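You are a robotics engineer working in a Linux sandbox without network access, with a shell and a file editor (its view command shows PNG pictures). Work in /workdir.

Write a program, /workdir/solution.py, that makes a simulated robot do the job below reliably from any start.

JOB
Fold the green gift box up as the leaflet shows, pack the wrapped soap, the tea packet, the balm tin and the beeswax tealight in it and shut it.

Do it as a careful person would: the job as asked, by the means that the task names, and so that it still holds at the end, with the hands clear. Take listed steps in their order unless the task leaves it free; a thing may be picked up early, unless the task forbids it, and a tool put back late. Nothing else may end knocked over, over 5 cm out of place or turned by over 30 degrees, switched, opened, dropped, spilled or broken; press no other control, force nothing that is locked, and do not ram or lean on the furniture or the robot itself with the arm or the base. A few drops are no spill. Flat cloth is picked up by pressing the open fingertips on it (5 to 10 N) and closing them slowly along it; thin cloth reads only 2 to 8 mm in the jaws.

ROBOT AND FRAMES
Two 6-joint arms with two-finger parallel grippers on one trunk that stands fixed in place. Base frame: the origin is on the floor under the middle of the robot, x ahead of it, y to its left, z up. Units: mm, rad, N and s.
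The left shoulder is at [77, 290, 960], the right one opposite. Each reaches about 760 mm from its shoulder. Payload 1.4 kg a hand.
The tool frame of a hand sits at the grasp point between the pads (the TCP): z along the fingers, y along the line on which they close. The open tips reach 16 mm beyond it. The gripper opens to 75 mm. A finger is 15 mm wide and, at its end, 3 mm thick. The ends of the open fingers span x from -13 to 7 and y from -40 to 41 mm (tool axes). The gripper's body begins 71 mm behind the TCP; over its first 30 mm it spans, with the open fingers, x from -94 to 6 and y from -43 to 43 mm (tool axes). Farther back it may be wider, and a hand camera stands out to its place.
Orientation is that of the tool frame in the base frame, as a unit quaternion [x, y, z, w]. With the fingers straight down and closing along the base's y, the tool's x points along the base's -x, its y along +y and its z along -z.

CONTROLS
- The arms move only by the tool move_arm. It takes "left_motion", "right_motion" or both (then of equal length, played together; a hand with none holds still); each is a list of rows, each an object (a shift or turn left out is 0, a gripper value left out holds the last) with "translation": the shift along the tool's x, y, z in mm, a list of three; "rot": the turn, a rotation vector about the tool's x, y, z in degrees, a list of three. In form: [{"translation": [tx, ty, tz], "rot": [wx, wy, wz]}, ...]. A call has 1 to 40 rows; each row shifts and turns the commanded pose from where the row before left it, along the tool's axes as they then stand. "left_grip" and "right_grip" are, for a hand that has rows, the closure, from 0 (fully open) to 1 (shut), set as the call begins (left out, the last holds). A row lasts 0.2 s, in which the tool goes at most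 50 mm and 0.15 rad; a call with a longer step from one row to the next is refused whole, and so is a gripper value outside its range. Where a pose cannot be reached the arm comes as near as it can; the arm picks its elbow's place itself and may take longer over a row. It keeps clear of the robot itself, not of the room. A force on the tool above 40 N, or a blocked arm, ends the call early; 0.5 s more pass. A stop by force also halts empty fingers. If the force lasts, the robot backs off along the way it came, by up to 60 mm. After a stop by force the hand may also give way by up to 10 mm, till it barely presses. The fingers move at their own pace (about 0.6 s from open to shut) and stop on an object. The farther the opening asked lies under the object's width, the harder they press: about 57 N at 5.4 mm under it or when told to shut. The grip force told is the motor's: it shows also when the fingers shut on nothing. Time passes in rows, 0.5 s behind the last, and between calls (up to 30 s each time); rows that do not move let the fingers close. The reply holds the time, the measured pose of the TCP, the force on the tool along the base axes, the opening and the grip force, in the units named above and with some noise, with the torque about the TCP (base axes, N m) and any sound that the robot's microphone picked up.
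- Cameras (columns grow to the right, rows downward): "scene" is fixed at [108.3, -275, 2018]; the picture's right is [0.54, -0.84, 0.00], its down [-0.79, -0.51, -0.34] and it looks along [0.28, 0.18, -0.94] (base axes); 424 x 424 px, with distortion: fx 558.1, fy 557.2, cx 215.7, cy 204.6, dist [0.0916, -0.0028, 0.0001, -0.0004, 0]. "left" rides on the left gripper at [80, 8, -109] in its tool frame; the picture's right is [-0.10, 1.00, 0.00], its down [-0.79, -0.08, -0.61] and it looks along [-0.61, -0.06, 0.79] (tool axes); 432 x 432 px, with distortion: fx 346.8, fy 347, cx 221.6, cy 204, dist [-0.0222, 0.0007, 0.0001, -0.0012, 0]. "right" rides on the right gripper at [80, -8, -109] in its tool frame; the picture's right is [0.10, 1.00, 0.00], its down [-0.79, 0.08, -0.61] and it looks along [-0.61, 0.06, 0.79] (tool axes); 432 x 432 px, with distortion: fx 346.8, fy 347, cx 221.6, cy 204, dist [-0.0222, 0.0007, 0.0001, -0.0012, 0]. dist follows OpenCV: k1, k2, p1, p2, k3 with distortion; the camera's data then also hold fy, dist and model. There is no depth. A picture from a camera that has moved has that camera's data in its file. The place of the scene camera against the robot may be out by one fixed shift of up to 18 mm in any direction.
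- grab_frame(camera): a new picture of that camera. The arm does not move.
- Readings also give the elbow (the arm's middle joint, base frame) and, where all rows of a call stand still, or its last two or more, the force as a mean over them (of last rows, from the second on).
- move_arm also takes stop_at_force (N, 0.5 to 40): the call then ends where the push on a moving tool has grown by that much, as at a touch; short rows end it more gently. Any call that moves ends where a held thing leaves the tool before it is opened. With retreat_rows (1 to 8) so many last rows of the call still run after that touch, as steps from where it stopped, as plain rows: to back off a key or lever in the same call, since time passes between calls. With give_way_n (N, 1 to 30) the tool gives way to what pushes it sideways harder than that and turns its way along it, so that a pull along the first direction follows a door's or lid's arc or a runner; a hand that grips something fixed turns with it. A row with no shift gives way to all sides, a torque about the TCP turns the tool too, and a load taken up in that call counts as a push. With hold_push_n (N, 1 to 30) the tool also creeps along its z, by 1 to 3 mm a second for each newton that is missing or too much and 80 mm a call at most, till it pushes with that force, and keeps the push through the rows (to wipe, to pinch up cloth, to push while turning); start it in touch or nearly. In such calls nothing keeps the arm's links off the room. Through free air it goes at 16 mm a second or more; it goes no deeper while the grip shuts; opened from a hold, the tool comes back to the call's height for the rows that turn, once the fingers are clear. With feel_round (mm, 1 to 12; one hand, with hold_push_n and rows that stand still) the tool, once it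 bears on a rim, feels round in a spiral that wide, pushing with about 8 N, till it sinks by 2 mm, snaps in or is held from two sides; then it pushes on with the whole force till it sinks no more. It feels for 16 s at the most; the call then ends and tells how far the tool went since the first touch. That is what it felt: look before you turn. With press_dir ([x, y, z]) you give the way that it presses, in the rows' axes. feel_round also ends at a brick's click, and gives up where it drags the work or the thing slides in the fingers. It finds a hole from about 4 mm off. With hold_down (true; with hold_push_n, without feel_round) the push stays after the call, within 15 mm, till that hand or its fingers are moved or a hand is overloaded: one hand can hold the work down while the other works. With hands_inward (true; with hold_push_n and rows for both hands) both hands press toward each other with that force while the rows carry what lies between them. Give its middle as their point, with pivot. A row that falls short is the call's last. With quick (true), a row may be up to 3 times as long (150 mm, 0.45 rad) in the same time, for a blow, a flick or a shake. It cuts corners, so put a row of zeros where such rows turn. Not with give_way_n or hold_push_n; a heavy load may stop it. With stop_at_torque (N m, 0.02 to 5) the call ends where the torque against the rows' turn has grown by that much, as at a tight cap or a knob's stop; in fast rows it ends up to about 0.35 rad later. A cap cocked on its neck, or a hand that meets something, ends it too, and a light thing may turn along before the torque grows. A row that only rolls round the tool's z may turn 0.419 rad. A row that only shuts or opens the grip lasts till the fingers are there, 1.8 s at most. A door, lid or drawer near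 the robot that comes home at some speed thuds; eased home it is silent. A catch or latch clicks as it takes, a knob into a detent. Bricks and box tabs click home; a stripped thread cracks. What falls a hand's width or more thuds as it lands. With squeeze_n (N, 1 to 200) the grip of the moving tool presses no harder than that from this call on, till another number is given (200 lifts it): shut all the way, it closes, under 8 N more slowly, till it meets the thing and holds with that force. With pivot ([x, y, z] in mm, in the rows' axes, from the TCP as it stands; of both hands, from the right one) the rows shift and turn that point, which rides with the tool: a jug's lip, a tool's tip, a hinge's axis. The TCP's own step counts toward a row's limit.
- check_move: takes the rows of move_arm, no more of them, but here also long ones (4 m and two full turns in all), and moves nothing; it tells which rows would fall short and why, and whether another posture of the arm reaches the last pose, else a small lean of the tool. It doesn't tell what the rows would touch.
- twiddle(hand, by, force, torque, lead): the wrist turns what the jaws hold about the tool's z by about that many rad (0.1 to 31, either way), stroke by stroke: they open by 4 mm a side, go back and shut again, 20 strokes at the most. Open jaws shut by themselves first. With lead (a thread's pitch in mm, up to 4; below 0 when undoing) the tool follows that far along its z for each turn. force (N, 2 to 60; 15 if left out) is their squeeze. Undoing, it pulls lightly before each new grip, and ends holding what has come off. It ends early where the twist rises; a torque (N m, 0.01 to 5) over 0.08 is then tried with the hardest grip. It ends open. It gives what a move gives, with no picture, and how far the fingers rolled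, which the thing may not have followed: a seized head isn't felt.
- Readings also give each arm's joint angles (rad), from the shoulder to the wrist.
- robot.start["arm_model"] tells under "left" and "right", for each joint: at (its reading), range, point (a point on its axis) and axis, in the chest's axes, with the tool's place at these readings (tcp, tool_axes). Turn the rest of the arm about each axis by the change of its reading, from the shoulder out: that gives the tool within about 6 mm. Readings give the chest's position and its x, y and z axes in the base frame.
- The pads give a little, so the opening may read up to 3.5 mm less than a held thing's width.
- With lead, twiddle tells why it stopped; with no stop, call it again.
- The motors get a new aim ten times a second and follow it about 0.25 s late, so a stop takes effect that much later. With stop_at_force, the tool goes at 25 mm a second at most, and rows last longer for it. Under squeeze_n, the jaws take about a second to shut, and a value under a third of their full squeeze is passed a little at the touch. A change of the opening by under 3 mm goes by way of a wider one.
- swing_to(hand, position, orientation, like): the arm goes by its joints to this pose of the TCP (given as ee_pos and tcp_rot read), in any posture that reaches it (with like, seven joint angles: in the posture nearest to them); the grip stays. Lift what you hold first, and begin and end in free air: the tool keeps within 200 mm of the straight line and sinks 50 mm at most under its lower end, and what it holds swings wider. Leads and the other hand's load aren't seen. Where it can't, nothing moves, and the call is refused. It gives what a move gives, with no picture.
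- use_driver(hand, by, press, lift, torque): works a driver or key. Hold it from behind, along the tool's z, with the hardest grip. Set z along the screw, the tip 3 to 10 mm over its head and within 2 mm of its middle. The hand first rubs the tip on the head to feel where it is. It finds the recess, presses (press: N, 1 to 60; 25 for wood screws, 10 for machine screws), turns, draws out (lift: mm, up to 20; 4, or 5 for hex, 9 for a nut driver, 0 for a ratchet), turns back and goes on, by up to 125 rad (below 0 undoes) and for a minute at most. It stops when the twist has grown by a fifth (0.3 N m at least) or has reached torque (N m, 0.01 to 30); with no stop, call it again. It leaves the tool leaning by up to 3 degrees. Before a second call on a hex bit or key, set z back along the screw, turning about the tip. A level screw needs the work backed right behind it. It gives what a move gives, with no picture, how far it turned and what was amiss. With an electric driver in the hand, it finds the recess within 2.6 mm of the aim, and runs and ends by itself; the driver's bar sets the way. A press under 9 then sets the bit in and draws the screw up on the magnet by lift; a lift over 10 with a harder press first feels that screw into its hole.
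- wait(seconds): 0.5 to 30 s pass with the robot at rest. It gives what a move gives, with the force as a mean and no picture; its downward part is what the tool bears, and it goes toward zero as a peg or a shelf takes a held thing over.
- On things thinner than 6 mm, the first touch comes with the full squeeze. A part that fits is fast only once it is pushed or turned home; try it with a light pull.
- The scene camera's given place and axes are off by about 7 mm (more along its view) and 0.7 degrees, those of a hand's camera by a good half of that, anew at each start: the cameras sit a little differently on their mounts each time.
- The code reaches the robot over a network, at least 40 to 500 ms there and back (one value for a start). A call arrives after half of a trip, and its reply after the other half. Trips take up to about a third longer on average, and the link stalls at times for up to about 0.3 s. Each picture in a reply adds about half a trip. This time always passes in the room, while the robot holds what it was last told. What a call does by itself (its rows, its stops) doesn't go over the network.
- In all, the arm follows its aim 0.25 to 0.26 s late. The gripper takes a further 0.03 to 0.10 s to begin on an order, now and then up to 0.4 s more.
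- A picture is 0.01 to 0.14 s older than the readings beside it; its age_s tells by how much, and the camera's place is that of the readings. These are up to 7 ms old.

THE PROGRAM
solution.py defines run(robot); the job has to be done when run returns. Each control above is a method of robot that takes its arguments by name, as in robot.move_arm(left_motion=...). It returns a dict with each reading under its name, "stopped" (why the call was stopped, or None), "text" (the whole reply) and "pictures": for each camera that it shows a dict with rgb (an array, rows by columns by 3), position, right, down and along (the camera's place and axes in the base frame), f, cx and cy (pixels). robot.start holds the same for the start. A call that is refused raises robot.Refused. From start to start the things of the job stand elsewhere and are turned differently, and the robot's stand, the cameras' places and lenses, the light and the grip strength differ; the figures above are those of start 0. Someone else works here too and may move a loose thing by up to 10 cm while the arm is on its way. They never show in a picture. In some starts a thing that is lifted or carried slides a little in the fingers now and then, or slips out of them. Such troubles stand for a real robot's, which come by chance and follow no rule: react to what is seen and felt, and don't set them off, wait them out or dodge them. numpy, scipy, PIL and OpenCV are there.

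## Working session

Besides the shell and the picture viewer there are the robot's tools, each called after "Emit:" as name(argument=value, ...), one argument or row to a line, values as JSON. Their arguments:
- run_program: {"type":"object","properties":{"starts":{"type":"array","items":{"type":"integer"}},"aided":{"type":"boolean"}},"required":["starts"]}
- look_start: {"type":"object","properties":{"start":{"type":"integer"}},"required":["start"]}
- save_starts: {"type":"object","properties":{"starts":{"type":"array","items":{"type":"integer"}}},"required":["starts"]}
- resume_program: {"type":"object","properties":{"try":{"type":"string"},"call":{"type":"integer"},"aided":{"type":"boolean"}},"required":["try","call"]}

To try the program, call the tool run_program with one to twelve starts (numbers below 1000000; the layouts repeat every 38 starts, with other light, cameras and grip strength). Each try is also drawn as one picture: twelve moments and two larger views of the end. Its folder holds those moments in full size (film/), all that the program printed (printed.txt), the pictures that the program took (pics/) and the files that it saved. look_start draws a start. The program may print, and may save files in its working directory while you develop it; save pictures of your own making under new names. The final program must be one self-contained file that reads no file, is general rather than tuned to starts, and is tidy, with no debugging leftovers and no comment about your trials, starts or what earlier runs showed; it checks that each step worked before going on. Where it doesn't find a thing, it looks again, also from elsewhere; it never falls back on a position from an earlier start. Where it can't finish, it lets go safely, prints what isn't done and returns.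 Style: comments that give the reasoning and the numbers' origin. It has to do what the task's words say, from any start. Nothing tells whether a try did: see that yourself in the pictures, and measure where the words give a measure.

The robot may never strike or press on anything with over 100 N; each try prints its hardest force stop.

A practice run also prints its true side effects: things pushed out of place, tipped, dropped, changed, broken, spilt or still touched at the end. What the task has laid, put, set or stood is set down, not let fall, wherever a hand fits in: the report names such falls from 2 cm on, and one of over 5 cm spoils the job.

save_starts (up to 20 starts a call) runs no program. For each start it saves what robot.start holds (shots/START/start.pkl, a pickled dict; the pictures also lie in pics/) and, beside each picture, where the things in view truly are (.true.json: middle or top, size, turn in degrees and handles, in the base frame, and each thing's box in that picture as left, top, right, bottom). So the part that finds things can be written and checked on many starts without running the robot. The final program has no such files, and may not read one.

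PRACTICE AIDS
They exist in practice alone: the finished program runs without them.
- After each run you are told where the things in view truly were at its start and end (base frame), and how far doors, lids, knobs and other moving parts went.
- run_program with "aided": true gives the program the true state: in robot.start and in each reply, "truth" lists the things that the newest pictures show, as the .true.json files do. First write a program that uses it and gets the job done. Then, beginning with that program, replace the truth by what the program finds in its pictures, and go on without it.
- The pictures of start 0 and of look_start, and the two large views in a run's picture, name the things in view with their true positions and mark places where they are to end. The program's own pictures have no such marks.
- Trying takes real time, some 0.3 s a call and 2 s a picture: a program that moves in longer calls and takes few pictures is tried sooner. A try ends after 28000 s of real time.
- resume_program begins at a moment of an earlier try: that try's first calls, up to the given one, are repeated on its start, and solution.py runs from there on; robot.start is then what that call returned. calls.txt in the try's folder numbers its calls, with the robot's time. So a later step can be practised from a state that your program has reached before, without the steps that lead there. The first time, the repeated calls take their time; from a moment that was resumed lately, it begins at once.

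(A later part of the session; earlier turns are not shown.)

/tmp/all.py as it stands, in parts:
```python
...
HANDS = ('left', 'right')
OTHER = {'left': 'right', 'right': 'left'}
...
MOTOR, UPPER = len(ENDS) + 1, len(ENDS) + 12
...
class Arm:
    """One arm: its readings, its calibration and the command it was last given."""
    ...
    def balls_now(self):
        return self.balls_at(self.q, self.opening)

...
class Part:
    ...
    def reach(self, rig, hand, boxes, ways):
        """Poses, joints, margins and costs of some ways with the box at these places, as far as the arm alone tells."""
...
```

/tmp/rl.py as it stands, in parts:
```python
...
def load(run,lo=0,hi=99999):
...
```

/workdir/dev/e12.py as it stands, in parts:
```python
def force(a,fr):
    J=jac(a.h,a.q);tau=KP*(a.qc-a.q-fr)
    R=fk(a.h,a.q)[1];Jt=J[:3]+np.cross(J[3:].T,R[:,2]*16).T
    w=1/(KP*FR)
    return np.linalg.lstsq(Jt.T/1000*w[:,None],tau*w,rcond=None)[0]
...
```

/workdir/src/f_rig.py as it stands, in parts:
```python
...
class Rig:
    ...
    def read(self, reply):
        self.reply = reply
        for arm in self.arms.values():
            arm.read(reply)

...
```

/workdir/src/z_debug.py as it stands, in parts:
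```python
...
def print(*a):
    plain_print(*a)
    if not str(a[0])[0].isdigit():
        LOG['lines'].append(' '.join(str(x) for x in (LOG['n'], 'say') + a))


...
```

```bash
cd /workdir; cat > /tmp/gf.py <<'E'
import pickle,sys,numpy as np
for run,a,b in (('062_start1',388,393),('062_start3',514,518),('062_start8',379,385),('059_start16',451,455),('059_start1',454,458),('059_start1',511,515)):
    L=pickle.load(open(f'/workdir/runs/{run}/log.pkl','rb'));print(run)
    for n,m in L['moves']:
        if a<=n<=b: print(n,'t %.1f'%m['t'],m['right_opening'],m['right_grip_force'],m['right_force'],m['right_torque'],m['right_ee_pos'],'L',m['left_force'],[k for k in m if 'sound' in k or 'heard' in k])
print(m.keys())
E
python3 /tmp/gf.py; sed -n 1,60p src/b_arm.py | head -80; grep -n "def hand_balls" -A32 src/b_arm.py
```

```text
062_start1
388 t 824.1 35.4 0.1 [-1.9, -6.8, 24.6] [0.31, 0.22, 0.15] [449.5, -235.8, 784.2] L [1.2, -0.1, 18.3] []
389 t 826.0 39.5 4.1 [3.5, -2.7, 6.3] [-0.16, -0.18, 0.06] [437.9, -236.9, 753.5] L [0.7, 1.1, 17.5] []
390 t 828.0 24.5 24.3 [-7.5, 0.5, 2.7] [0.15, 0.0, -0.2] [442.8, -247.6, 754.4] L [0.9, 0.2, 18.5] []
391 t 829.5 12.6 36.6 [-5.4, -1.2, 2.9] [0.32, 0.06, -0.14] [444.4, -251.1, 756.0] L [0.9, 0.4, 18.2] []
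392 t 831.0 25.1 0.2 [-4.5, -0.9, 0.8] [0.02, 0.12, -0.04] [448.1, -251.8, 755.2] L [0.0, -0.5, 18.7] []
393 t 832.4 25.1 0.1 [-0.6, 0.0, -3.4] [0.04, -0.04, -0.01] [464.5, -250.3, 839.2] L [0.9, 0.0, 19.0] []
062_start3
514 t 1138.5 36.6 2.2 [2.9, -0.9, 7.6] [-0.04, -0.05, 0.04] [330.9, -93.6, 747.1] L [2.6, -1.8, 18.6] []
515 t 1140.8 23.3 21.7 [-1.7, 3.8, 0.7] [0.24, 0.0, -0.2] [335.7, -101.4, 750.4] L [1.7, -1.0, 18.8] []
516 t 1142.4 9.0 31.3 [2.8, 4.6, 0.2] [-0.63, 0.43, -0.18] [337.0, -107.9, 751.5] L [1.7, -0.4, 19.2] []
517 t 1144.1 24.9 0.0 [1.3, 2.6, -1.2] [0.03, 0.11, -0.01] [345.3, -105.3, 752.8] L [1.0, -1.1, 19.5] []
518 t 1145.8 24.9 0.0 [-1.7, 0.8, -2.6] [0.07, -0.02, -0.04] [356.9, -99.2, 836.2] L [2.1, -1.0, 18.2] []
062_start8
379 t 863.8 36.4 1.9 [2.5, -1.3, 6.2] [-0.04, -0.01, 0.01] [396.2, -179.4, 755.6] L [2.7, -0.9, 15.1] []
380 t 865.9 23.8 21.0 [1.6, 4.1, 1.0] [0.03, 0.0, -0.29] [399.3, -190.0, 754.9] L [2.6, -1.6, 15.3] []
381 t 867.6 11.4 52.7 [1.8, 3.2, -0.8] [-0.02, 0.43, -0.07] [399.3, -195.1, 756.3] L [1.7, -2.7, 16.8] []
382 t 869.6 24.6 0.1 [0.5, -0.5, 0.5] [-0.02, -0.01, -0.01] [398.5, -195.1, 755.8] L [2.5, -3.0, 15.2] []
383 t 870.7 24.6 0.0 [0.0, 0.3, -0.9] [0.03, 0.01, 0.01] [398.4, -194.9, 755.8] L [2.6, -1.9, 15.3] []
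384 t 872.1 24.6 0.1 [-3.5, -2.3, 1.7] [-0.03, 0.1, 0.05] [412.6, -195.5, 756.0] L [3.0, -2.5, 14.7] []
385 t 873.7 24.6 0.0 [-0.3, -0.5, -3.2] [0.02, -0.07, 0.01] [418.6, -194.7, 837.4] L [1.5, -1.3, 14.7] []
059_start16
451 t 1040.0 36.7 3.2 [1.9, -2.4, 6.6] [-0.06, 0.04, 0.04] [414.4, -186.1, 758.6] L [0.1, 0.4, 17.5] []
452 t 1042.1 24.0 22.6 [1.1, 2.1, 1.0] [0.17, 0.06, -0.21] [418.1, -197.2, 758.7] L [-0.2, 1.4, 17.8] []
453 t 1044.0 8.4 56.8 [0.8, 3.2, 0.4] [-0.52, 0.14, -0.21] [419.7, -203.4, 758.7] L [1.8, 0.0, 17.7] []
454 t 1045.4 24.5 0.1 [0.4, 1.5, -0.9] [0.02, 0.03, -0.03] [419.7, -203.3, 758.7] L [0.2, 1.1, 17.5] ['heard']
455 t 1046.9 24.5 0.1 [-1.5, 0.3, -1.8] [0.03, -0.08, -0.06] [427.2, -202.0, 841.7] L [0.4, 0.0, 16.9] []
059_start1
454 t 1046.5 36.1 3.8 [-3.2, -6.3, 5.8] [0.01, -0.06, 0.11] [383.1, -31.2, 756.7] L [1.9, 0.3, 19.4] []
455 t 1048.6 21.3 23.0 [2.5, 4.5, -1.4] [0.2, -0.01, -0.11] [386.5, -41.5, 758.6] L [3.1, -0.1, 18.2] []
456 t 1050.1 10.4 49.2 [1.5, 4.1, -4.4] [-0.53, 0.12, -0.04] [386.4, -46.4, 761.2] L [1.2, -1.4, 19.7] []
457 t 1051.5 24.8 0.0 [-0.3, 0.4, -1.3] [0.09, -0.03, 0.01] [386.4, -46.7, 761.1] L [1.6, -0.2, 18.2] []
458 t 1053.0 24.8 0.1 [-1.8, 0.5, -2.3] [0.07, -0.02, 0.0] [389.2, -45.5, 836.9] L [1.2, -0.4, 17.2] []
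059_start1
511 t 1187.8 36.2 0.1 [-4.3, -4.4, 2.5] [0.05, -0.06, 0.06] [378.9, -35.4, 754.0] L [0.7, -0.3, 18.3] []
512 t 1189.9 10.4 22.3 [1.0, 0.7, -1.2] [0.04, 0.0, 0.02] [393.3, -44.2, 762.9] L [1.5, -1.1, 18.6] []
513 t 1191.4 8.6 44.3 [0.8, 2.2, -0.5] [-0.47, 0.25, 0.11] [392.9, -45.4, 762.9] L [2.5, -0.5, 18.4] []
514 t 1192.8 24.7 0.1 [0.5, 1.1, 0.3] [0.09, -0.01, 0.02] [392.9, -45.6, 762.9] L [1.7, 0.0, 17.1] ['heard']
515 t 1194.3 24.7 0.1 [-1.1, -0.5, -2.7] [0.04, 0.0, 0.03] [393.6, -45.8, 834.8] L [1.6, 0.5, 18.2] []
dict_keys(['stopped', 't', 'left_ee_pos', 'left_tcp_rot', 'left_force', 'left_torque', 'left_opening', 'left_grip_force', 'left_joint angles', 'left_elbow', 'right_ee_pos', 'right_tcp_rot', 'right_force', 'right_torque', 'right_opening', 'right_grip_force', 'right_joint angles', 'right_elbow', "left joints allow a turn about the tool's z of", "right joints allow a turn about the tool's z of", 'chest position', 'chest axes', 'stops so far'])
# ---------------------------------------------------------------- the arms

HANDS = ('left', 'right')
OTHER = {'left': 'right', 'right': 'left'}
SIDE = {'left': 1.0, 'right': -1.0}

# Joints, links and ranges as robot.start["arm_model"] gives them. The third of
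# the seven joint readings never moves. The first is kept from swinging back to the trunk.
MOVING = [0, 1, 3, 4, 5, 6]
Q_MIN = np.array([-1.4, -1.536, 0.24, -1.536, 0.035, -2.059])
Q_MAX = np.array([1.62, 2.059, 3.054, 1.536, 3.107, 2.059])
UPPER_ARM, FOREARM, CRANK = 264.0, np.hypot(245, 60), np.arctan2(245, 60) - np.pi / 2
WRIST = np.array([44, 0, 166.3])  # the TCP seen from the wrist, tool axes
TIP = np.array([0, 0, 16.0])

# How the joints give, from comparing commands, readings and pictures: the
# motors' stiffness (N m/rad), the lag that friction leaves behind a command,
# the play between motor and link, and the links' sag (rad per N m of weight).
STIFFNESS = np.array([80, 80, 80, 10, 10, 10.0])
LAG = np.array([8, 22, 18, 15, 16, 16]) * 1e-3
PLAY = np.array([0.2, 0.1, 0.02, 0.05, 0.13, 0.11]) * DEG
SAG = np.array([0, 0.05, 0, 0.4, 0.3, 0]) * DEG


def shoulder(hand):
    return np.array([60, 300 * SIDE[hand], 960.0])


def forward(hand, q):
    """TCP, tool axes, and a point on each joint's axis with its direction."""
    side = SIDE[hand]
    plane = turn(-side * q[0] * EZ)
    pitch = q[1] + q[2] + q[3]
    points = [shoulder(hand)]
    for length, angle in ((20, np.pi / 2), (UPPER_ARM, q[1]), (FOREARM, q[1] + q[2] + CRANK), (74, pitch)):
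        points.append(points[-1] + length * (plane[:, 0] * np.sin(angle) + EZ * np.cos(angle)))
    pitched = plane @ turn(pitch * EY)
    tool = pitched @ turn(-side * (q[4] - np.pi / 2) * EX) @ turn(-side * q[5] * EZ)
    axes = [-side * EZ, plane[:, 1], plane[:, 1], plane[:, 1], -side * pitched[:, 0], -side * tool[:, 2]]
    return points[-1] + tool @ WRIST, tool, np.array(points + points[-1:]), np.array(axes)


def inverse(hand, p, tool):
    """Joint angles for one pose or an array of poses (elbow up).

    Also gives the reach left over (in 100 mm) and the joints' points and axes.
    """
    side, origin = SIDE[hand], shoulder(hand)
    wrist = p - tool @ WRIST - origin
    yaw = np.arctan2(wrist[..., 1], wrist[..., 0])
    out = np.stack([np.cos(yaw), np.sin(yaw), 0 * yaw], -1)
    across = np.stack([-np.sin(yaw), np.cos(yaw), 0 * yaw], -1)
    m0, m1, m2 = (out[..., None] * tool).sum(-2), (across[..., None] * tool).sum(-2), tool[..., 2, :]
    swing = np.arcsin(np.clip(-m1[..., 2], -1, 1))
    pitch = np.arctan2(m0[..., 2], m2[..., 2]) % (2 * np.pi)
    c, s = np.cos(pitch), np.sin(pitch)
    roll = np.arctan2(np.cos(swing) * m1[..., 0] + np.sin(swing) * (s * m0[..., 0] + c * m2[..., 0]),
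                      c * m0[..., 0] - s * m2[..., 0])
    r, z = np.hypot(wrist[..., 0], wrist[..., 1]) - 20 - 74 * s, wrist[..., 2] - 74 * c
    span = np.hypot(r, z)
104:def hand_balls(hand, opening):
105-    """The hand as balls (x, y, z, radius) in the tool frame."""
106-    parts = [((-12, 0, -72, 20), (-80, 0, -72, 20), 4), ((-44, 0, -100, 32), (-44, 0, -166, 32), 4),
107-             ((88, 8 * SIDE[hand], -120, 22),) * 2 + (1,), ((62, 6 * SIDE[hand], -122, 10), (0, 0, -122, 10), 4)]
108-    for k in (1, -1):
109-        parts += [((0, k * (opening / 2 + 2), 11, 5), (-3, k * (opening / 2 + 7), -45, 12), 6),
110-                  ((-12, k * (opening / 2 + 3), 2, 5), (-88, k * (opening / 2 + 10), -58, 14), 7),
111-                  ((-12, k * 44, -72, 18), (-84, k * 44, -72, 18), 4)]
112-    return np.vstack([np.linspace(*part) for part in parts])
113-
114-
115-# The fingers' ends are there to touch the card and the table; all else keeps off.
116-ENDS = hand_balls('left', 0)[:, 2] >= -15
117-# The balls that follow the hand's: wrist motor, wrist, forearm, upper arm.
118-ARM_RADII = [34] * 2 + [34] * 3 + [36, 34, 36, 42, 48, 50, 50] + [42, 42, 46, 50, 54]
119-MOTOR, UPPER = len(ENDS) + 1, len(ENDS) + 12
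120-OUTERMOST = [4, 6, 8, 10, 13, 18, 22, 25, 26, 29, 30, 35, 39, 42, 43, 46, 47, 48, *range(49, 64, 2)]
121-
122-
123-def ball_gap(a, b):
124-    return (cdist(a[:, :3], b[:, :3]) - a[:, 3:] - b[:, 3]).min()
125-
126-
127-class Pose:
128-    """Where a point of the tool is to be, with what axes, and how it is to push."""
129-
130-    def __init__(self, place, axes, point=TIP, force=ZERO, second=None):
131-        self.axes, self.point = axes, np.asarray(point, float)
132-        self.p = np.asarray(place, float) - axes @ self.point
133-        self.pushes = [(self.point, force)] + ([second] if second else [])
134-
135-    @property
136-    def place(self):
```

```bash
cd /workdir; for s in 1 3 5 8; do echo; echo == $s; python3 /tmp/steps.py 062 $s | cut -c1-330; done
```

```text
== 1

41/105s Lv side+ -40R ->403 -250 -30 4 shift [.82 426 -266 -25 ] shift [.83 403 -250 -30 ] 
63/160s Lv side+ 4R [.87 397 -241 -30 side+ 19] 
81/196s Ov side+ -1R [.89 396 -241 -30 side+ 80 fe+ -1 be+ -2] 
104/242s Ov side+ 0R [.95 396 -241 -30 side+ 84 fe+ -10 be+ -11] 
125/289s Lv side- -40R ->463 -250 -30 1 shift [.90 468 -252 -33 ] 
134/316s Lv side- 3R [.86 469 -253 -33 side- 24] 
154/350s Ov side- -6L [.92 469 -254 -33 side- 81 fe- -11 be- -11] 
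174/385s front ear+ 1R [.82 473 -255 -33 side+ 85 fe+ 83] 
192/423s front ear- -4R [.89 471 -256 -33 side- 80 fe- 76] 
212/462s back ear+ -40R ->433 -200 15 3 shift [.85 447 -215 -5 ] carry soap shift [.88 434 -193 16 ] 
253/555s back ear+ 3R [.89 451 -191 19 side+ 84 be+ 91] 
275/600s front ear- 10R [.77 451 -191 19 side- 81 fe- 86] 
293/640s back ear- 6R [.84 448 -196 18 side- 81 be- 95] 
316/692s Ov top 9R [.87 448 -194 18 front 1 top 92] 
345/745s Ov front -5R [.82 447 -191 18 front 51 top 77] 
368/790s RollIn front 7R [.55 445 -189 18 front 90 top 88 inner 92 side+ 90 side- 89 fe+ 90 fe- 90] 
398/845s Lv wing+ -4L [.61 447 -191 20 wing+ 22] 
418/881s Ov wing+ -10L ->493 -100 30 8 carry balm shift [.57 491 -99 30 ] 
451/945s Ov wing+ 8L [.63 492 -100 30 wing+ 99] 
473/986s Lv wing- -40R ->403 -250 -30 6 shift [.57 489 -105 29 ] 
487/1014s Lv wing- -40R ->403 -250 -30 6 shift [.57 488 -111 29 ]

== 3

42/111s Lv side+ -11R ->340 -100 30 4 carry soap carry tea carry tealight shift [.71 336 -83 27 ] 
112/275s Lv side+ 3L [.76 333 -82 27 side+ 19] 
130/310s Ov side+ -16R ->340 -100 30 -5 shift [.72 339 -100 29 ] 
138/334s Ov side+ -5R cut cut [.87 340 -101 29 side+ 81 fe+ -1 be+ -1] 
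164/395s Lv side- 1L [.62 340 -102 29 side- 1 be+ -6] 
168/406s Ov side+ 5R [.87 339 -101 29 side+ 81 fe+ -2 be+ -1] 
188/456s Lv side- -4L [.61 339 -101 29 side- 1 be+ -6] 
192/468s Lv side- -8L cut cut cut cut [.61 342 -100 30 side- 14] 
216/513s Ov side- -40R ->370 -200 30 -4 shift [.82 375 -209 31 be+ -1] 
225/541s Ov side- -5R STOP [.75 400 -198 29 side- 78 fe- -1 be- -1] 
245/580s Ov side- -3R [.86 400 -198 29 side- 82 fe- -10 be- -10] 
262/614s front ear+ -40R ->340 -100 0 12 carry balm shift [.81 335 -86 -1 ] 
292/690s front ear+ 12R [.78 335 -85 -1 side+ 80 fe+ 84] 
315/738s front ear- 7R [.90 332 -86 -2 side- 83 fe- 84] 
340/792s back ear+ -2R [.82 348 -86 2 side+ 81 be+ 92] 
363/842s back ear- -3R [.88 345 -87 1 side- 83 be- 94] 
387/894s Ov top 6R [.80 346 -84 2 front 1 top 91] 
418/952s Ov front 1R [.72 344 -82 2 front 52 top 77 inner -7] 
442/999s RollIn front 6R STOP [.70 344 -47 3 front 52 top 92 inner 4 side+ 81 side- 83 fe+ 19 fe- 91] 
474/1056s front ear+ -14R 
474/1056s front ear+ -14R 
474/1056s front ear+ -14R [.80 351 -36 6 front 40 side+ 81 fe+ 68] [.78 352 -36 6 front 40 side+ 81 fe+ 70 fe- 82] [.76 352 -36 6 front 40 side+ 81 fe+ 82 fe- 82] 
495/1103s RollIn front 2R [.54 353 -34 7 front 88 top 88 inner 92 side+ 90 side- 90 fe+ 90 fe- 90] 
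522/1153s Lv wing+ -4L [.60 355 -34 7 wing+ 1] 
538/1183s Lv wing+ -6L [.67 352 -37 8 wing+ 23] 
559/1226s Ov wing+ -1L [.57 351 -37 8 wing+ 96] 
584/1291s Lv wing- -40R ->340 -200 -15 7 shift [.59 337 -203 -15 ] 
595/1326s Lv wing- 7R [.67 333 -202 -15 wing- 27] 
615/1364s Ov wing- -2L [.62 333 -202 -15 wing- 97] 
637/1404s Lv flap 6L [.59 337 -191 -15 flap 32] 
668/1461s Lv flap 5L [.65 337 -191 -15 flap 58] 
684/1488s StandBack back -12L ->340 -200 0 -7 shift [.61 339 -193 -15 ] 
696/1512s StandBack back -18L ->370 -200 0 -12 shift [.63 338 -195 -15 ]

== 5

41/96s Lv side+ -5R [.77 368 -87 13 side+ 17] 
62/141s Ov side+ 4R STOP [.84 336 -97 10 side+ 80 fe+ -2 be+ -1] 
85/188s Ov side+ 10R cut cut cut cut cut cut cut [.86 336 -97 10 side+ 85 fe+ -12 be+ -12] 
123/251s Lv side- -40R ->430 -100 0 -0 carry soap shift [.87 452 -98 -0 ] 
159/319s Lv side- -3R STOP [.81 451 -99 -0 side- 19] 
180/358s Ov side- 2L [.92 452 -100 -0 side- 80 fe- -11 be- -11] 
198/392s Ov side- -1L [.87 451 -100 -0 side- 72 fe- -11 be- -11] 
220/430s Ov side- -2L [.75 452 -100 -0 side- 75 fe- -11 be- -11] 
241/467s front ear+ -40R ->370 -150 0 11 shift [.85 366 -152 1 ] 
250/499s front ear+ 11R [.92 364 -152 1 side+ 85 fe+ 83] 
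274/544s front ear- 14R [.90 365 -153 1 side- 80 fe- 81] 
295/584s back ear+ 1R [.85 374 -153 3 side+ 85 be+ 91] 
318/631s back ear- 7R [.91 374 -154 3 side- 81 be- 93] 
341/677s Ov top -40R ->400 -100 0 8 shift [.77 402 -95 1 ] 
350/707s Ov top 8R [.77 402 -93 1 front 1 top 91] 
379/761s Ov front 4R STOP [.72 403 -86 1 front 48 top 77] 
407/809s RollIn front 8R STOP [.05 258 59 -47 front 3 top 16 inner 1 side+ 0 side- 99 fe+ 45 fe- 13] [.03 404 -90 -1 front 51 top 47 inner 2 side+ 3 side- -9 fe+ -23 fe- 97] [.04 393 -85 1 front 91 top 88 inner 92 back 8 lid 2 side+ 90 side- 90 fe+ 90 fe- 90 be+ 96] STOP STOP STOP STOP STOP STOP STOP STOP STOP STOP

== 8

42/102s Lv side+ -28L ->340 -50 30 4 shift [.75 330 -37 30 ] 
52/144s Lv side+ 4L [.78 323 -39 29 side+ 19] 
72/183s Ov side+ 6L [.89 322 -39 29 side+ 85 fe+ -10 be+ -10] 
94/234s Lv side- -8L cut [.73 328 -34 30 side- 19] 
116/279s Ov side- -40R ->400 -150 0 -5 shift [.89 414 -161 -1 ] 
127/326s Ov side- -5R [.79 413 -162 -1 side- 74 fe- -5 be- -5] 
145/365s Ov side- 1L [.86 413 -162 -1 side- 70 fe- 2 be- -5] 
166/406s Ov side- -2L [.87 413 -161 -1 side- 72 fe- -5 be- -5] 
187/444s Ov side- -4R [.92 413 -162 -1 side- 81 fe- -23 be- -23] 
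204/486s front ear+ 9R [.78 413 -161 -1 side+ 85 fe+ 77] 
223/529s front ear- 11R [.92 413 -161 -1 side- 82 fe- 84] 
244/572s back ear+ -40R ->340 -250 -15 1 shift [.93 337 -262 -15 ] 
254/607s back ear+ 1R [.87 340 -263 -14 side+ 85 be+ 93] 
273/650s back ear- 6R [.85 340 -263 -14 side- 82 be- 94] 
295/699s Ov top -40R ->400 -150 0 8 shift [.89 407 -138 -1 ] 
305/730s Ov top 8R [.77 406 -136 -1 front 1 top 89] 
333/781s Ov front 3R [.76 407 -127 -0 front 47 top 77] 
359/829s RollIn front 9R cut [.64 407 -126 -0 front 89 top 88 inner 92 side+ 90 side- 90 fe+ 90 fe- 90] 
389/881s Lv wing+ -5L [.64 407 -127 -0 wing+ 1] 
396/896s Lv wing+ -6L [.71 406 -129 1 wing+ 14] 
416/934s Ov wing+ -10L carry tealight 
436/971s Ov wing+ -2L [.69 406 -128 1 wing+ 88] 
456/1023s Lv wing- 2R [.56 404 -128 1 wing- 25] 
476/1063s Ov wing- -0R [.62 404 -129 1 wing- 95] 
496/1106s Lv flap 4L [.63 403 -122 1 flap 29] 
527/1163s Lv flap 1L [.67 403 -123 1 flap 29] 
542/1195s StandBack back -40R carry soap carry tea 
584/1272s StandBack back -10L 
584/1272s StandBack back -10L STOP [.56 392 -154 2 front 79 back 39 lid 10 flap 24 be- 90] 
606 pack tea packet 10 carry tea 
630 pack soap -1 carry soap 
657 pack balm tin 6 carry balm 
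682 pack tealight 6 carry tealight 
707/1506s Shut lid 12L [.34 399 -166 4 back 48 lid 15 flap -1 wing+ 96] [.35 398 -164 4 back 53 lid 61 flap 121] [.52 399 -164 4 front 87 back 52 lid 53 flap 4] 
741/1571s Shut lid 9L STOP [.09 407 -182 3 back -5 lid 86 flap 5] [.06 407 -179 2 front 82 back -1 lid 84 flap -0] [.07 402 -169 7 back 11 lid 32 flap 5] [.09 407 -180 3 back -5 lid 89 flap -0] [.08 406 -182 3 back -5 lid 86 flap -0] [.07 402 -168 6 back 15 lid 32 flap 19] [.06 408 -179 2 back -1 lid 82 flap -5] [.06 404 -167 5 
```

```bash
cd /workdir; show(){ awk -v a=$2 -v b=$3 '$1>=a && $1<=b' runs/062_start$1/lines.txt | grep -v "  state" | cut -c1-${4:-190}; }; show 5 62 122; show 5 180 240; show 8 127 203
```

```text
62 box 0.77 [368. -87.] 13 side+ 17 | off [ 0. -4.] -0 
62 plan Overfold side+ 4 ('right', (-35, -1, 30, 6), ((-45, 50, 3.0), 178))
64   confirm 0.80 [-1.2  2.   0. ] 0.0 115
71   push 65 [ 1.5  1.3 -0.4] | side+ 66
73   push 100 [-4.2  1.2 -2.1] | side+ 107
74   push 130 [-1.2  1.4 -2.3] | side+ 134
80 stopped stopped in row 2 (right hand): the arm was blocked; the commanded pose is now the measured one
80 say Trouble: stopped in row 2 (right hand): the arm was blocked
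85 box 0.84 [336. -97.] 10 side+ 80 front ear+ -2 back ear+ -1 | off [-0. -4.] -1 
85 plan Overfold side+ 10 ('right', (0, -1, 15, -10), ((-45, 0, 3.0), 176))
87   confirm 0.86 [-2.9  2.1  0. ] -0.0 142
94   push 100 [-9.5 -0.1 -2.4] | side+ 118
95   push 130 [-2.1  0.2  0.4] | side+ 135
99   push 158 [3.9 0.8 7.2] | side+ 147
101   left hand out of reach, approached as far as the arm can: row 7 (row 7: the arm would meet the other arm; short by 9.0 mm and 0.0 rad)
103   left hand out of reach, approached as far as the arm can: row 1 (row 1: the arm would meet the other arm; short by 9.0 mm and 0.0 rad)
105   left hand out of reach, approached as far as the arm can: row 1 (row 1: the arm would meet the other arm; short by 13.0 mm and 0.017 rad)
106 say Trouble: the robot cut a move short
108   left hand out of reach, approached as far as the arm can: row 1 (row 1: the arm would meet the other arm; short by 19.0 mm and 0.035 rad)
111   left hand out of reach, approached as far as the arm can: row 1 (row 1: the arm would meet the other arm; short by 20.0 mm and 0.035 rad)
114   left hand out of reach, approached as far as the arm can: row 1 (row 1: the arm would meet the other arm; short by 14.0 mm and 0.017 rad)
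117   left hand out of reach, approached as far as the arm can: row 1 (row 1: the arm would meet the other arm; short by 12.0 mm and 0.017 rad)
180 box 0.81 [451. -99.] -0 side- 19 | off [ 0. -4.] -0 
180 plan Overfold side- 2 ('left', (35, -1, 30, -20), ((45, 0, 3.0), 130))
182   confirm 0.69 [0.9 0.5 0. ] -0.1 94
187   push 65 [-4.  -1.7 -2.3] | side- 59
189   push 100 [ 0.8 -1.8  0.6] | side- 104
191   push 130 [ 0.1 -3.8  0.1] | side- 133
193   push 154 [-4.  -3.6  4.9] | side- 147
198 box 0.92 [ 452. -100.] -0 side- 80 front ear- -11 back ear- -11 | off [ 1. -5.] -0 
198 plan Overfold side- -1 ('left', (-35, -1, 30, -20), ((0, -50, 3.0), 196))
200   confirm 0.90 [0.3 1.1 0. ] -0.0 99
207   push 100 [18.   2.4  6.6] | side- 80
209   push 130 [11.4  9.8 -4.5] | side- 80
215   push 158 [-1.6  2.1 -2.7] | side- 80
220 box 0.87 [ 451. -100.] -0 side- 72 front ear- -11 back ear- -11 | off [ 0. -5.] -0 
220 plan Overfold side- -2 ('left', (0, -1, 30, -20), ((45, -50, 3.0), 130))
222   confirm 0.89 [0.3 0.6 0. ] 0.0 134
228   push 100 [17.6  0.   9.1] | side- 80
230   push 130 [ 9.1  6.  -3.3] | side- 80
236   push 162 [ 0.3  0.5 -2.2] | side- 80
127 box 0.89 [ 414. -161.] -1  | off [-7.  4.] -0 
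127 plan Overfold side- -5 ('right', (0, -1, -15, -10), ((0, 0, 3.0), 287))
129   confirm 0.56 [0.1 1.3 0. ] 0.0 30
136   push 65 [-0.1  2.3 -1.3] | side- 66
138   push 100 [-0.1  1.4 -1.4] | side- 100
139   push 130 [-1.2  1.3 -0.5] | side- 130
140   push 154 [-6.5  1.5  5.8] | side- 142
145 box 0.79 [ 413. -162.] -1 side- 74 front ear- -5 back ear- -5 | off [-8.  3.] -0 
145 plan Overfold side- 1 ('left', (35, -1, 30, -20), ((45, 0, 3.0), 130))
147   confirm 0.59 [1.4 0.2 0. ] 0.1 150
153   push 100 [14.  -2.1  6.8] | side- 74
155   push 130 [11.4  4.6 -1.4] | side- 74
161   push 158 [ 0.6  0.8 -0.7] | side- 74
166 box 0.86 [ 413. -162.] -1 side- 70 front ear- 2 back ear- -5 | off [-8.  3.] -0 front ear-=-5
166 plan Overfold side- -2 ('left', (0, -1, 30, -20), ((45, -50, 3.0), 130))
168   confirm 0.79 [ 1.2 -1.   0. ] 0.2 125
174   push 100 [18.2 -3.   8.6] | side- 74
176   push 130 [ 9.4  5.3 -6.5] | side- 74
182   push 162 [-2.   1.5 -5.4] | side- 74
187 box 0.87 [ 413. -161.] -1 side- 72 front ear- -5 back ear- -5 | off [-8.  4.] -0 
187 plan Overfold side- -4 ('right', (35, 1, -30, -20), ((45, 50, 3.0), 170))
189   confirm 0.73 [0.7 0.5 0. ] 0.0 148
197   push 100 [9.2 2.1 5.7] | side- 111
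198   push 130 [ 2.2 -1.5 -0.5] | side- 134
199   push 162 [-4.1 -1.1  8. ] | side- 148
```

```bash
cd /workdir; show(){ awk -v a=$2 -v b=$3 '$1>=a && $1<=b' runs/062_start$1/lines.txt | grep -v "  state" | cut -c1-${4:-190}; }; show 3 138 245; cat /tmp/mv2.py; python3 /tmp/mv2.py 062 5 right 73 81;  python3 /tmp/mv2.py 062 3 left 451 456;python3 /tmp/mv2.py 062 3 right 451 456
```

```text
138 box 0.72 [ 339. -100.] 29  | off [6. 2.] 0 
138 plan Overfold side+ -5 ('right', (-35, -1, 15, 6), ((-45, 50, 3.0), 178))
138   travel by way of home True
141   confirm 0.55 [-1.3  1.5  0. ] -0.1 71
142   left hand out of reach, approached as far as the arm can: row 10 (row 10: the arm would meet the robot's body; short by 7.0 mm and 0.017 rad)
144   left hand out of reach, approached as far as the arm can: row 3 (row 3: the arm would meet the robot's body; short by 15.0 mm and 0.035 rad)
149   push 65 [ 0.8 -0.8 -3.2] | side+ 67
151   push 100 [-3.4 -0.6 -3.2] | side+ 105
152   push 130 [ 2.6 -0.8 -0.9] | side+ 127
158   push 154 [ 8.5 -1.   3.4] | side+ 140
164 box 0.87 [ 340. -101.] 29 side+ 81 front ear+ -1 back ear+ -1 | off [6. 1.] 0 
164 plan Lever side- 1 ('left', (-35, -1, 15), None)
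164   travel by way of home True
165   travel by way of home False
165 say Trouble: the hands are in each other's way
168 box 0.62 [ 340. -102.] 29 side- 1 back ear+ -6 | off [6. 0.] 0 back ear+=-1
168 plan Overfold side+ 5 ('right', (-35, -1, 30, -3), ((-45, 50, 3.0), 118))
170   confirm 0.89 [-0.9  2.8  0. ] 0.1 146
175   push 100 [-8.2 -0.9 -4.1] | side+ 113
176   push 130 [-3.2  0.9 -1.4] | side+ 135
182   push 158 [11.9 -0.1  6. ] | side+ 138
188 box 0.87 [ 339. -101.] 29 side+ 81 front ear+ -2 back ear+ -1 | off [6. 2.] 0 
188 plan Lever side- -4 ('left', (-35, -1, 15), None)
188   travel by way of home True
189   travel by way of home False
189 say Trouble: the hands are in each other's way
192 box 0.61 [ 339. -101.] 29 side- 1 back ear+ -6 | off [6. 2.] 0 back ear+=-1
192 plan Lever side- -8 ('left', (-35, -1, 25), None)
195   confirm 0.73 [0.9 1.6 0. ] 0.1 93
198   left hand out of reach, approached as far as the arm can: row 8 (row 8: the arm would meet the robot's body; short by 7.0 mm and 0.017 rad)
201   rock -3 op 70.7 pin [-3.6  1.6 -1.7] | side- 0
202   rock -3 op 70.9 pin [-2.3  1.8 -2. ] | side- 0
203   rock 22 op 62.3 pin [-7.8  2.4 -2.7] | side- 34
204   rock 22 op 74.1 pin [-11.    1.8  -1.6] | side- 11
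205   rock -3 op 74.7 pin [-11.4   1.8  -2.9] | side- 11
206   left hand out of reach, approached as far as the arm can: row 1 (row 1: the arm would meet the robot's body; short by 8.0 mm and 0.035 rad)
208   left hand out of reach, approached as far as the arm can: row 2 (row 2: the arm would meet the robot's body; short by 27.0 mm and 0.07 rad)
210   left hand out of reach, approached as far as the arm can: row 2 (row 2: the arm would meet the robot's body; short by 36.0 mm and 0.087 rad)
211 say Trouble: the robot cut a move short
216 box 0.61 [ 342. -100.] 30 side- 14 | off [6. 1.] 1 back ear+=-1
216 plan Overfold side- -40 (None, None, None)
216 best place [ 370. -200.] 30 -4 value 3 of 66 14
216 shift ((14.0), 'left', ((45, 225, 3.0), 23), ((-45, -95, 3.0), 0)) to [ 370. -200.  730.] 29.999999999999996
218   confirm 0.83 [-0.1 -1.1  0. ] 0.1 50
220   drag 0.53 [ 2.2 -4.8] [-0.3 -7.3]
221   drag 1.00 [-3.2  2.3] [-3.  -3.2]
225 box 0.82 [ 375. -209.] 31 back ear+ -1 | off [7. 1.] 1 
225 plan Overfold side- -5 ('right', (35, -1, -15, 6), ((45, 50, 3.0), 162))
227   confirm 0.75 [-0.2  0.6  0. ] -0.4 46
233   push 65 [-3.4  0.2  0.3] | side- 65
235   push 100 [5.5 0.8 0.3] | side- 108
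236   push 130 [ 2.3  1.  -1.3] | side- 134
240 stopped stopped in row 2 (right hand): the arm was blocked; the commanded pose is now the measured one
240 say Trouble: stopped in row 2 (right hand): the arm was blocked
245 box 0.75 [ 400. -198.] 29 side- 78 front ear- -1 back ear- -1 | off [7. 2.] 0 back ear+=-1
245 plan Overfold side- -3 ('right', (35, -1, 0, -3), ((45, 50, 3.0), 162))
# usage: mv2.py RUN START hand from to : true-ish tip in box frame etc.
exec(open('/tmp/lib.py').read())
np.set_printoptions(precision=0)
L=pickle.load(open(f'/workdir/runs/{sys.argv[1]}_start{sys.argv[2]}/log.pkl','rb'));M=dict(L['moves']);h=sys.argv[3];a0,b0=int(sys.argv[4]),int(sys.argv[5])
S=L['states'][max(k for k in L['states'] if k<=a0)];box=box_from(S['box'])
for n in range(a0,b0+1):
    if n not in M: continue
    r=M[n];a=Arm(h,r);a.errors=S['errors'][h];P=a.pose();B=a.balls_now();low=B[47:,2]-B[47:,3]-TABLE
    print(n,'t%.0f'%r['t'],'tip',a.where(TIP),'local',box.local(a.where(TIP)),'z',100*P.axes[:,2]@box.axes,'x',100*P.axes[:,0]@box.axes,'F',a.force@box.axes,'op %.1f'%a.opening,'low %.0f'%low.min(),'STOP' if r['stopped'] else '')
73 t166 tip [434. -28. 771.] local [78. 43. 41.] z [  8.  50. -86.] x [  4. -87. -49.] F [ 2.  0. -2.] op 0.1 low 186 
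74 t168 tip [418. -30. 763.] local [61. 44. 33.] z [  9.  50. -86.] x [  5. -87. -50.] F [7. 0. 0.] op 0.1 low 177 
75 t169 tip [420. -29. 758.] local [64. 45. 28.] z [ 14.  50. -85.] x [  8. -86. -50.] F [ 5. -2.  5.] op 0.1 low 171 
76 t170 tip [420. -30. 757.] local [64. 44. 27.] z [ 13.  50. -86.] x [  7. -87. -50.] F [-1.  0.  4.] op 0.1 low 171 
77 t171 tip [419. -30. 757.] local [62. 45. 27.] z [ 12.  50. -86.] x [  7. -87. -50.] F [ 5. -0.  6.] op 0.1 low 171 
78 t172 tip [419. -31. 756.] local [62. 44. 26.] z [ 12.  51. -85.] x [  8. -86. -50.] F [3. 1. 6.] op 0.1 low 170 
79 t174 tip [418. -31. 756.] local [62. 44. 26.] z [ 12.  51. -85.] x [  8. -86. -51.] F [6. 1. 5.] op 0.1 low 170 
80 t175 tip [424. -28. 759.] local [68. 45. 29.] z [ 14.  52. -84.] x [  9. -86. -51.] F [-0. -0.  2.] op 0.1 low 171 STOP
81 t177 tip [426. -27. 760.] local [70. 46. 30.] z [ 14.  52. -84.] x [  9. -85. -51.] F [-0. -0.  1.] op 0.1 low 172 
451 t1018 tip [338.  22. 732.] local [ -2. 104.   2.] z [  8. -12. -99.] x [-86. -51.  -1.] F [ 2. -3. 18.] op 0.0 low 149 
452 t1019 tip [338.  22. 732.] local [ -2. 104.   2.] z [  8. -12. -99.] x [-86. -51.  -1.] F [ 2. -3. 16.] op 0.0 low 149 
453 t1021 tip [338.  22. 732.] local [ -2. 104.   2.] z [  8. -12. -99.] x [-86. -51.  -1.] F [ 2. -3. 16.] op 0.0 low 149 
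454 t1022 tip [342.  18. 735.] local [  2. 100.   5.] z [ 10. -14. -99.] x [-86. -51.  -1.] F [ 1. -0.  1.] op 0.0 low 152 STOP
455 t1024 tip [339.  19. 731.] local [ -1. 101.   1.] z [  9. -13. -99.] x [-87. -50.  -1.] F [ 1.  2. 24.] op 0.0 low 148 
456 t1026 tip [339.  19. 731.] local [ -1. 101.   1.] z [  9. -13. -99.] x [-87. -50.  -1.] F [-0.  1. 24.] op 0.0 low 148 
451 t1018 tip [ 351. -117.  791.] local [  5. -35.  61.] z [ 42.  50. -76.] x [-91.  22. -35.] F [-0. -5. -3.] op 74.8 low 181 
452 t1019 tip [ 351. -118.  791.] local [  6. -36.  61.] z [ 42.  50. -76.] x [-91.  22. -35.] F [-1. -2. -3.] op 74.8 low 181 
453 t1021 tip [ 351. -117.  793.] local [  6. -35.  63.] z [ 42.  50. -76.] x [-91.  22. -35.] F [-2. -3. -2.] op 74.7 low 182 
454 t1022 tip [ 354. -130.  788.] local [  8. -48.  58.] z [ 42.  47. -78.] x [-91.  23. -35.] F [ 1. -1. -0.] op 35.8 low 181 STOP
455 t1024 tip [ 349. -120.  794.] local [  3. -38.  64.] z [ 40.  56. -72.] x [-92.  22. -33.] F [ 0. -0.  5.] op 35.8 low 177 
456 t1026 tip [ 350. -127.  787.] local [  4. -45.  57.] z [ 41.  42. -81.] x [-91.  16. -38.] F [-2. -4.  6.] op 35.8 low 187 
```

```bash
cd /workdir; python3 /tmp/mv2.py 062 5 left 72 81; cat > /tmp/cuts.py <<'E'
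exec(open('/tmp/lib.py').read())
np.set_printoptions(precision=0)
import re
for d in sorted(glob.glob('/workdir/runs/06[02]_*')+glob.glob('/workdir/runs/059_*')):
    L=pickle.load(open(d+'/log.pkl','rb'));M=dict(L['moves']);last=-9
    for l in L['lines']:
        m=re.match(r'(\d+)\s+(\w+) hand out of reach.*: (.*?); short by (\S+) mm',l)
        if not m: continue
        n,h=int(m[1]),m[2]
        if n-last<12: continue
        last=n
        S=L['states'][max([k for k in L['states'] if k<=n] or [min(L['states'])])];A={}
        for k in HANDS: A[k]=Arm(k,M[n]);A[k].errors=S['errors'][k]*0
        B=A[h].balls_now();O=A[OTHER[h]].balls_now()
        plan=[x for x in L['lines'] if int(x.split()[0])<=n and (' plan ' in x or 'shift' in x or 'carry' in x)][-1:]
        c=B[:,:3];be=np.stack([c[:,0]-165,np.abs(c[:,1])-420,c[:,2]-860],-1);g=np.linalg.norm(np.maximum(be,0),axis=-1)-B[:,3];g[UPPER:]=999
        D=cdist(B[:,:3],O[:,:3])-B[:,3:]-O[:,3];i,j=np.unravel_index(D.argmin(),D.shape)
        print(d[-11:],n,h,m[3][-22:],m[4],'| stand %.0f'%g.min(),g.argmin(),B[g.argmin()],'| arms %.0f'%D.min(),i,j,'F %.0f %.0f'%(A[h].force[2],A[OTHER[h]].force[2]),plan and plan[0][:28])
E
python3 /tmp/cuts.py
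```

```text
72 t165 tip [304. -40. 732.] local [-52.  60.   2.] z [ 35. -19. -92.] x [50. 87.  1.] F [ 1. -1. 14.] op 0.0 low 135 
73 t166 tip [304. -40. 732.] local [-52.  60.   2.] z [ 35. -19. -92.] x [50. 87.  1.] F [ 1. -2. 15.] op 0.0 low 135 
74 t168 tip [304. -40. 732.] local [-52.  60.   2.] z [ 35. -19. -92.] x [50. 87.  1.] F [ 2. -2. 15.] op 0.0 low 135 
75 t169 tip [304. -40. 732.] local [-52.  60.   2.] z [ 35. -19. -92.] x [50. 87.  1.] F [ 2. -2. 15.] op 0.0 low 135 
76 t170 tip [304. -40. 732.] local [-52.  60.   2.] z [ 35. -19. -92.] x [50. 87.  1.] F [ 1. -1. 14.] op 0.0 low 135 
77 t171 tip [304. -40. 732.] local [-52.  60.   2.] z [ 35. -19. -92.] x [50. 87.  1.] F [ 1. -2. 15.] op 0.0 low 135 
78 t172 tip [304. -40. 732.] local [-52.  60.   2.] z [ 35. -19. -92.] x [50. 87.  1.] F [ 2. -1. 16.] op 0.0 low 135 
79 t174 tip [304. -40. 732.] local [-52.  60.   2.] z [ 35. -19. -92.] x [50. 87.  1.] F [ 1. -2. 16.] op 0.0 low 135 
80 t175 tip [307. -42. 735.] local [-49.  58.   5.] z [ 37. -20. -91.] x [50. 87.  1.] F [-1.  0.  3.] op 0.0 low 136 STOP
81 t177 tip [307. -42. 735.] local [-49.  58.   5.] z [ 37. -20. -91.] x [50. 87.  1.] F [ 0. -1.  2.] op 0.0 low 136 
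/059_start0 101 right uld meet the other arm 18.0 | stand 72 29 [ 238. -153.  912.   18.] | arms -6 48 46 F 1 0 100 shift ((14.0), 'left', (
059_start11 273 right uld meet the other arm 7.0 | stand 190 26 [ 371. -103.  890.   18.] | arms 6 48 3 F 2 -3 272 shift ((14.0), 'right', 
059_start11 358 left uld meet the other arm 2.0 | stand 66 8 [241.  19. 905.  22.] | arms 1 48 49 F -1 15 345 plan FoldEar front ear+ 
059_start11 370 left uld meet the other arm 6.0 | stand 87 43 [266. -82. 888.  18.] | arms -2 48 49 F -3 -3 345 plan FoldEar front ear+ 
059_start11 382 left uld meet the other arm 20.0 | stand 85 43 [264. -81. 888.  18.] | arms -6 48 49 F 1 -1 345 plan FoldEar front ear+ 
059_start16 90 right uld meet the other arm 20.0 | stand 189 29 [347. 146. 960.  18.] | arms -10 48 56 F -1 -2 70 carry tealight 15 left 0 
059_start16 167 left uld meet the other arm 4.0 | stand 91 46 [ 274. -192.  854.   18.] | arms 18 48 62 F 0 -0 165 plan Overfold side+ 5 ('
059_start16 181 left uld meet the other arm 14.0 | stand 90 46 [ 273. -189.  854.   18.] | arms 20 48 62 F -2 -2 165 plan Overfold side+ 5 ('
059_start16 602 right uld meet the other arm 18.0 | stand 68 29 [233.  89. 911.  18.] | arms 3 48 57 F -2 2 601 plan Overfold wing+ 9 ('
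059_start16 624 right uld meet the other arm 10.0 | stand 38 26 [207. -91. 897.  18.] | arms -11 48 46 F -0 -1 601 plan Overfold wing+ 9 ('
/059_start2 93 left uld meet the other arm 7.0 | stand 119 43 [ 293. -168.  911.   18.] | arms 8 48 57 F -2 -2 89 plan Overfold side+ -1 ('
/059_start2 105 left uld meet the other arm 15.0 | stand 130 43 [ 295. -165.  930.   18.] | arms 1 48 57 F -2 1 89 plan Overfold side+ -1 ('
/059_start2 285 right uld meet the other arm 8.0 | stand 199 58 [ 301. -201. 1068.   50.] | arms -7 62 48 F 13 2 282 plan Overfold side- -2 (
/059_start2 298 left uld meet the other arm 24.0 | stand 72 46 [ 255. -163.  837.   18.] | arms 23 48 57 F -1 15 282 plan Overfold side- -2 (
/059_start2 312 left uld meet the other arm 14.0 | stand 64 44 [ 245. -104.  877.   18.] | arms 5 48 63 F -3 -1 282 plan Overfold side- -2 (
/059_start2 325 right uld meet the other arm 31.0 | stand 217 58 [ 300. -230. 1090.   50.] | arms -3 62 48 F 3 0 320 plan Overfold side- -6 (
/059_start2 337 left uld meet the other arm 16.0 | stand 58 45 [ 238. -175.  879.   18.] | arms -2 48 62 F -0 -1 320 plan Overfold side- -6 (
/059_start2 349 left uld meet the other arm 15.0 | stand 58 44 [ 240. -149.  872.   18.] | arms -1 48 62 F -2 0 320 plan Overfold side- -6 (
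/059_start2 361 left uld meet the other arm 14.0 | stand 65 43 [ 247. -124.  869.   18.] | arms 2 48 57 F -1 -0 320 plan Overfold side- -6 (
/059_start2 375 left uld meet the other arm 16.0 | stand 68 43 [ 250. -118.  870.   18.] | arms 3 48 57 F -1 1 320 plan Overfold side- -6 (
/059_start3 139 left  meet the robot's body 9.0 | stand 98 46 [ 52. -79. 976.  18.] | arms 93 27 59 F 1 -1 129 shift ((14.0), 'left', (
/059_start3 151 left  meet the robot's body 10.0 | stand 98 46 [ 52. -78. 976.  18.] | arms 93 26 59 F 1 -1 129 shift ((14.0), 'left', (
/059_start3 167 right uld meet the other arm 4.0 | stand 127 46 [ 310. -356.  821.   18.] | arms 10 8 48 F 14 16 155 plan Overfold side+ 0 ('
/059_start3 210 left  meet the robot's body 14.0 | stand 4 8 [191. -98. 819.  22.] | arms 32 48 14 F 11 1 203 plan Lever side- -5 ('le
/059_start3 223 left  meet the robot's body 17.0 | stand -0 8 [ 187. -101.  822.   22.] | arms 31 48 15 F 7 1 203 plan Lever side- -5 ('le
/059_start3 453 left  meet the robot's body 5.0 | stand 96 46 [ 69.  53. 974.  18.] | arms 169 26 25 F 0 -2 433 plan Overfold top 10 ('r
/059_start3 465 left  meet the robot's body 6.0 | stand 96 46 [ 69.  53. 974.  18.] | arms 168 26 25 F 1 2 433 plan Overfold top 10 ('r
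/059_start3 516 left  meet the robot's body 7.0 | stand 112 46 [ 66. 103. 990.  18.] | arms 159 13 29 F 1 -1 497 plan RollIn front 5 ('ri
/059_start3 554 left  meet the robot's body 6.0 | stand 114 46 [ 65. 111. 992.  18.] | arms 159 13 29 F 1 -2 534 plan RollIn front 2 ('ri
/059_start3 595 right  meet the robot's body 8.0 | stand -8 8 [ 179. -145.  859.   22.] | arms 133 17 8 F 3 28 591 plan RollIn front -3 ('r
/059_start3 609 right  meet the robot's body 4.0 | stand -6 8 [181. -91. 841.  22.] | arms 91 26 8 F 5 28 591 plan RollIn front -3 ('r
059_start30 217 left uld meet the other arm 31.0 | stand 65 43 [ 246. -106.  877.   18.] | arms -2 48 63 F 1 0 215 plan Overfold side+ -6 (
059_start30 237 left uld meet the other arm 15.0 | stand 88 43 [ 271. -142.  860.   18.] | arms 1 48 57 F -2 -2 215 plan Overfold side+ -6 (
059_start30 251 left uld meet the other arm 18.0 | stand 82 43 [ 265. -136.  862.   18.] | arms 7 48 57 F -1 0 215 plan Overfold side+ -6 (
/059_start4 105 left uld meet the other arm 7.0 | stand 91 8 [192.  59. 969.  22.] | arms 15 48 57 F -1 0 104 plan Overfold side+ 5 ('
/059_start4 117 left uld meet the other arm 9.0 | stand 90 43 [236. -53. 942.  18.] | arms 10 48 57 F 0 0 104 plan Overfold side+ 5 ('
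/059_start4 147 left uld meet the other arm 8.0 | stand 207 43 [381.  17. 926.  18.] | arms -22 46 48 F -0 1 124 plan Overfold side+ 3 ('
/059_start4 159 left uld meet the other arm 18.0 | stand 204 46 [365. -43. 957.  18.] | arms -29 46 48 F 1 1 124 plan Overfold side+ 3 ('
/059_start4 283 right uld meet the other arm 3.0 | stand 122 8 [ 298. -236.  915.   22.] | arms 0 48 47 F 2 18 268 plan FoldEar front ear- 
/059_start5 198 right uld meet the other arm 15.0 | stand 208 58 [ 262. -163. 1099.   50.] | arms -7 8 48 F -1 3 197 plan FoldEar back ear+ -
/059_start5 211 right uld meet the other arm 4.0 | stand 215 43 [388.   0. 926.  18.] | arms -7 8 48 F 0 2 209 plan FoldEar back ear+ -
/059_start5 234 right uld meet the other arm 6.0 | stand 225 58 [ 267. -192. 1115.   50.] | arms -20 8 48 F -0 2 232 plan FoldEar back ear+ 4
/059_start5 631 right uld meet the other arm 5.0 | stand 79 8 [ 250. -169.  916.   22.] | arms -9 48 48 F -1 0 630 shift ((14.0), 'left', (
/059_start5 643 left uld meet the other arm 4.0 | stand 111 46 [292.  10. 879.  18.] | arms -11 48 48 F -1 -0 630 shift ((14.0), 'left', (
/062_start3 142 left  meet the robot's body 7.0 | stand -1 46 [ 182. -162.  795.   18.] | arms 50 52 61 F 4 0 138 plan Overfold side+ -5 (
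/062_start3 198 left  meet the robot's body 7.0 | stand 10 8 [197. -61. 817.  22.] | arms 55 48 26 F 11 -1 192 plan Lever side- -8 ('le
/062_start3 210 left  meet the robot's body 36.0 | stand 5 8 [192. -66. 821.  22.] | arms 51 48 26 F 10 -0 192 plan Lever side- -8 ('le
/062_start5 101 left uld meet the other arm 9.0 | stand 29 8 [207.  -9. 890.  22.] | arms 17 48 61 F -3 -2 85 plan Overfold side+ 10 ('
/062_start5 114 left uld meet the other arm 14.0 | stand 33 8 [207.  -4. 896.  22.] | arms 18 48 61 F -2 -2 85 plan Overfold side+ 10 ('
/062_start8 107 left  meet the robot's body 4.0 | stand 3 8 [190. -58. 852.  22.] | arms 55 48 13 F 20 -2 94 plan Lever side- -8 ('lef
/062_start8 382 right pose from this posture 0.0 | stand 86 8 [ 273. -211.  835.   22.] | arms 65 28 43 F 0 15 359 plan RollIn front 9 ('ri
```

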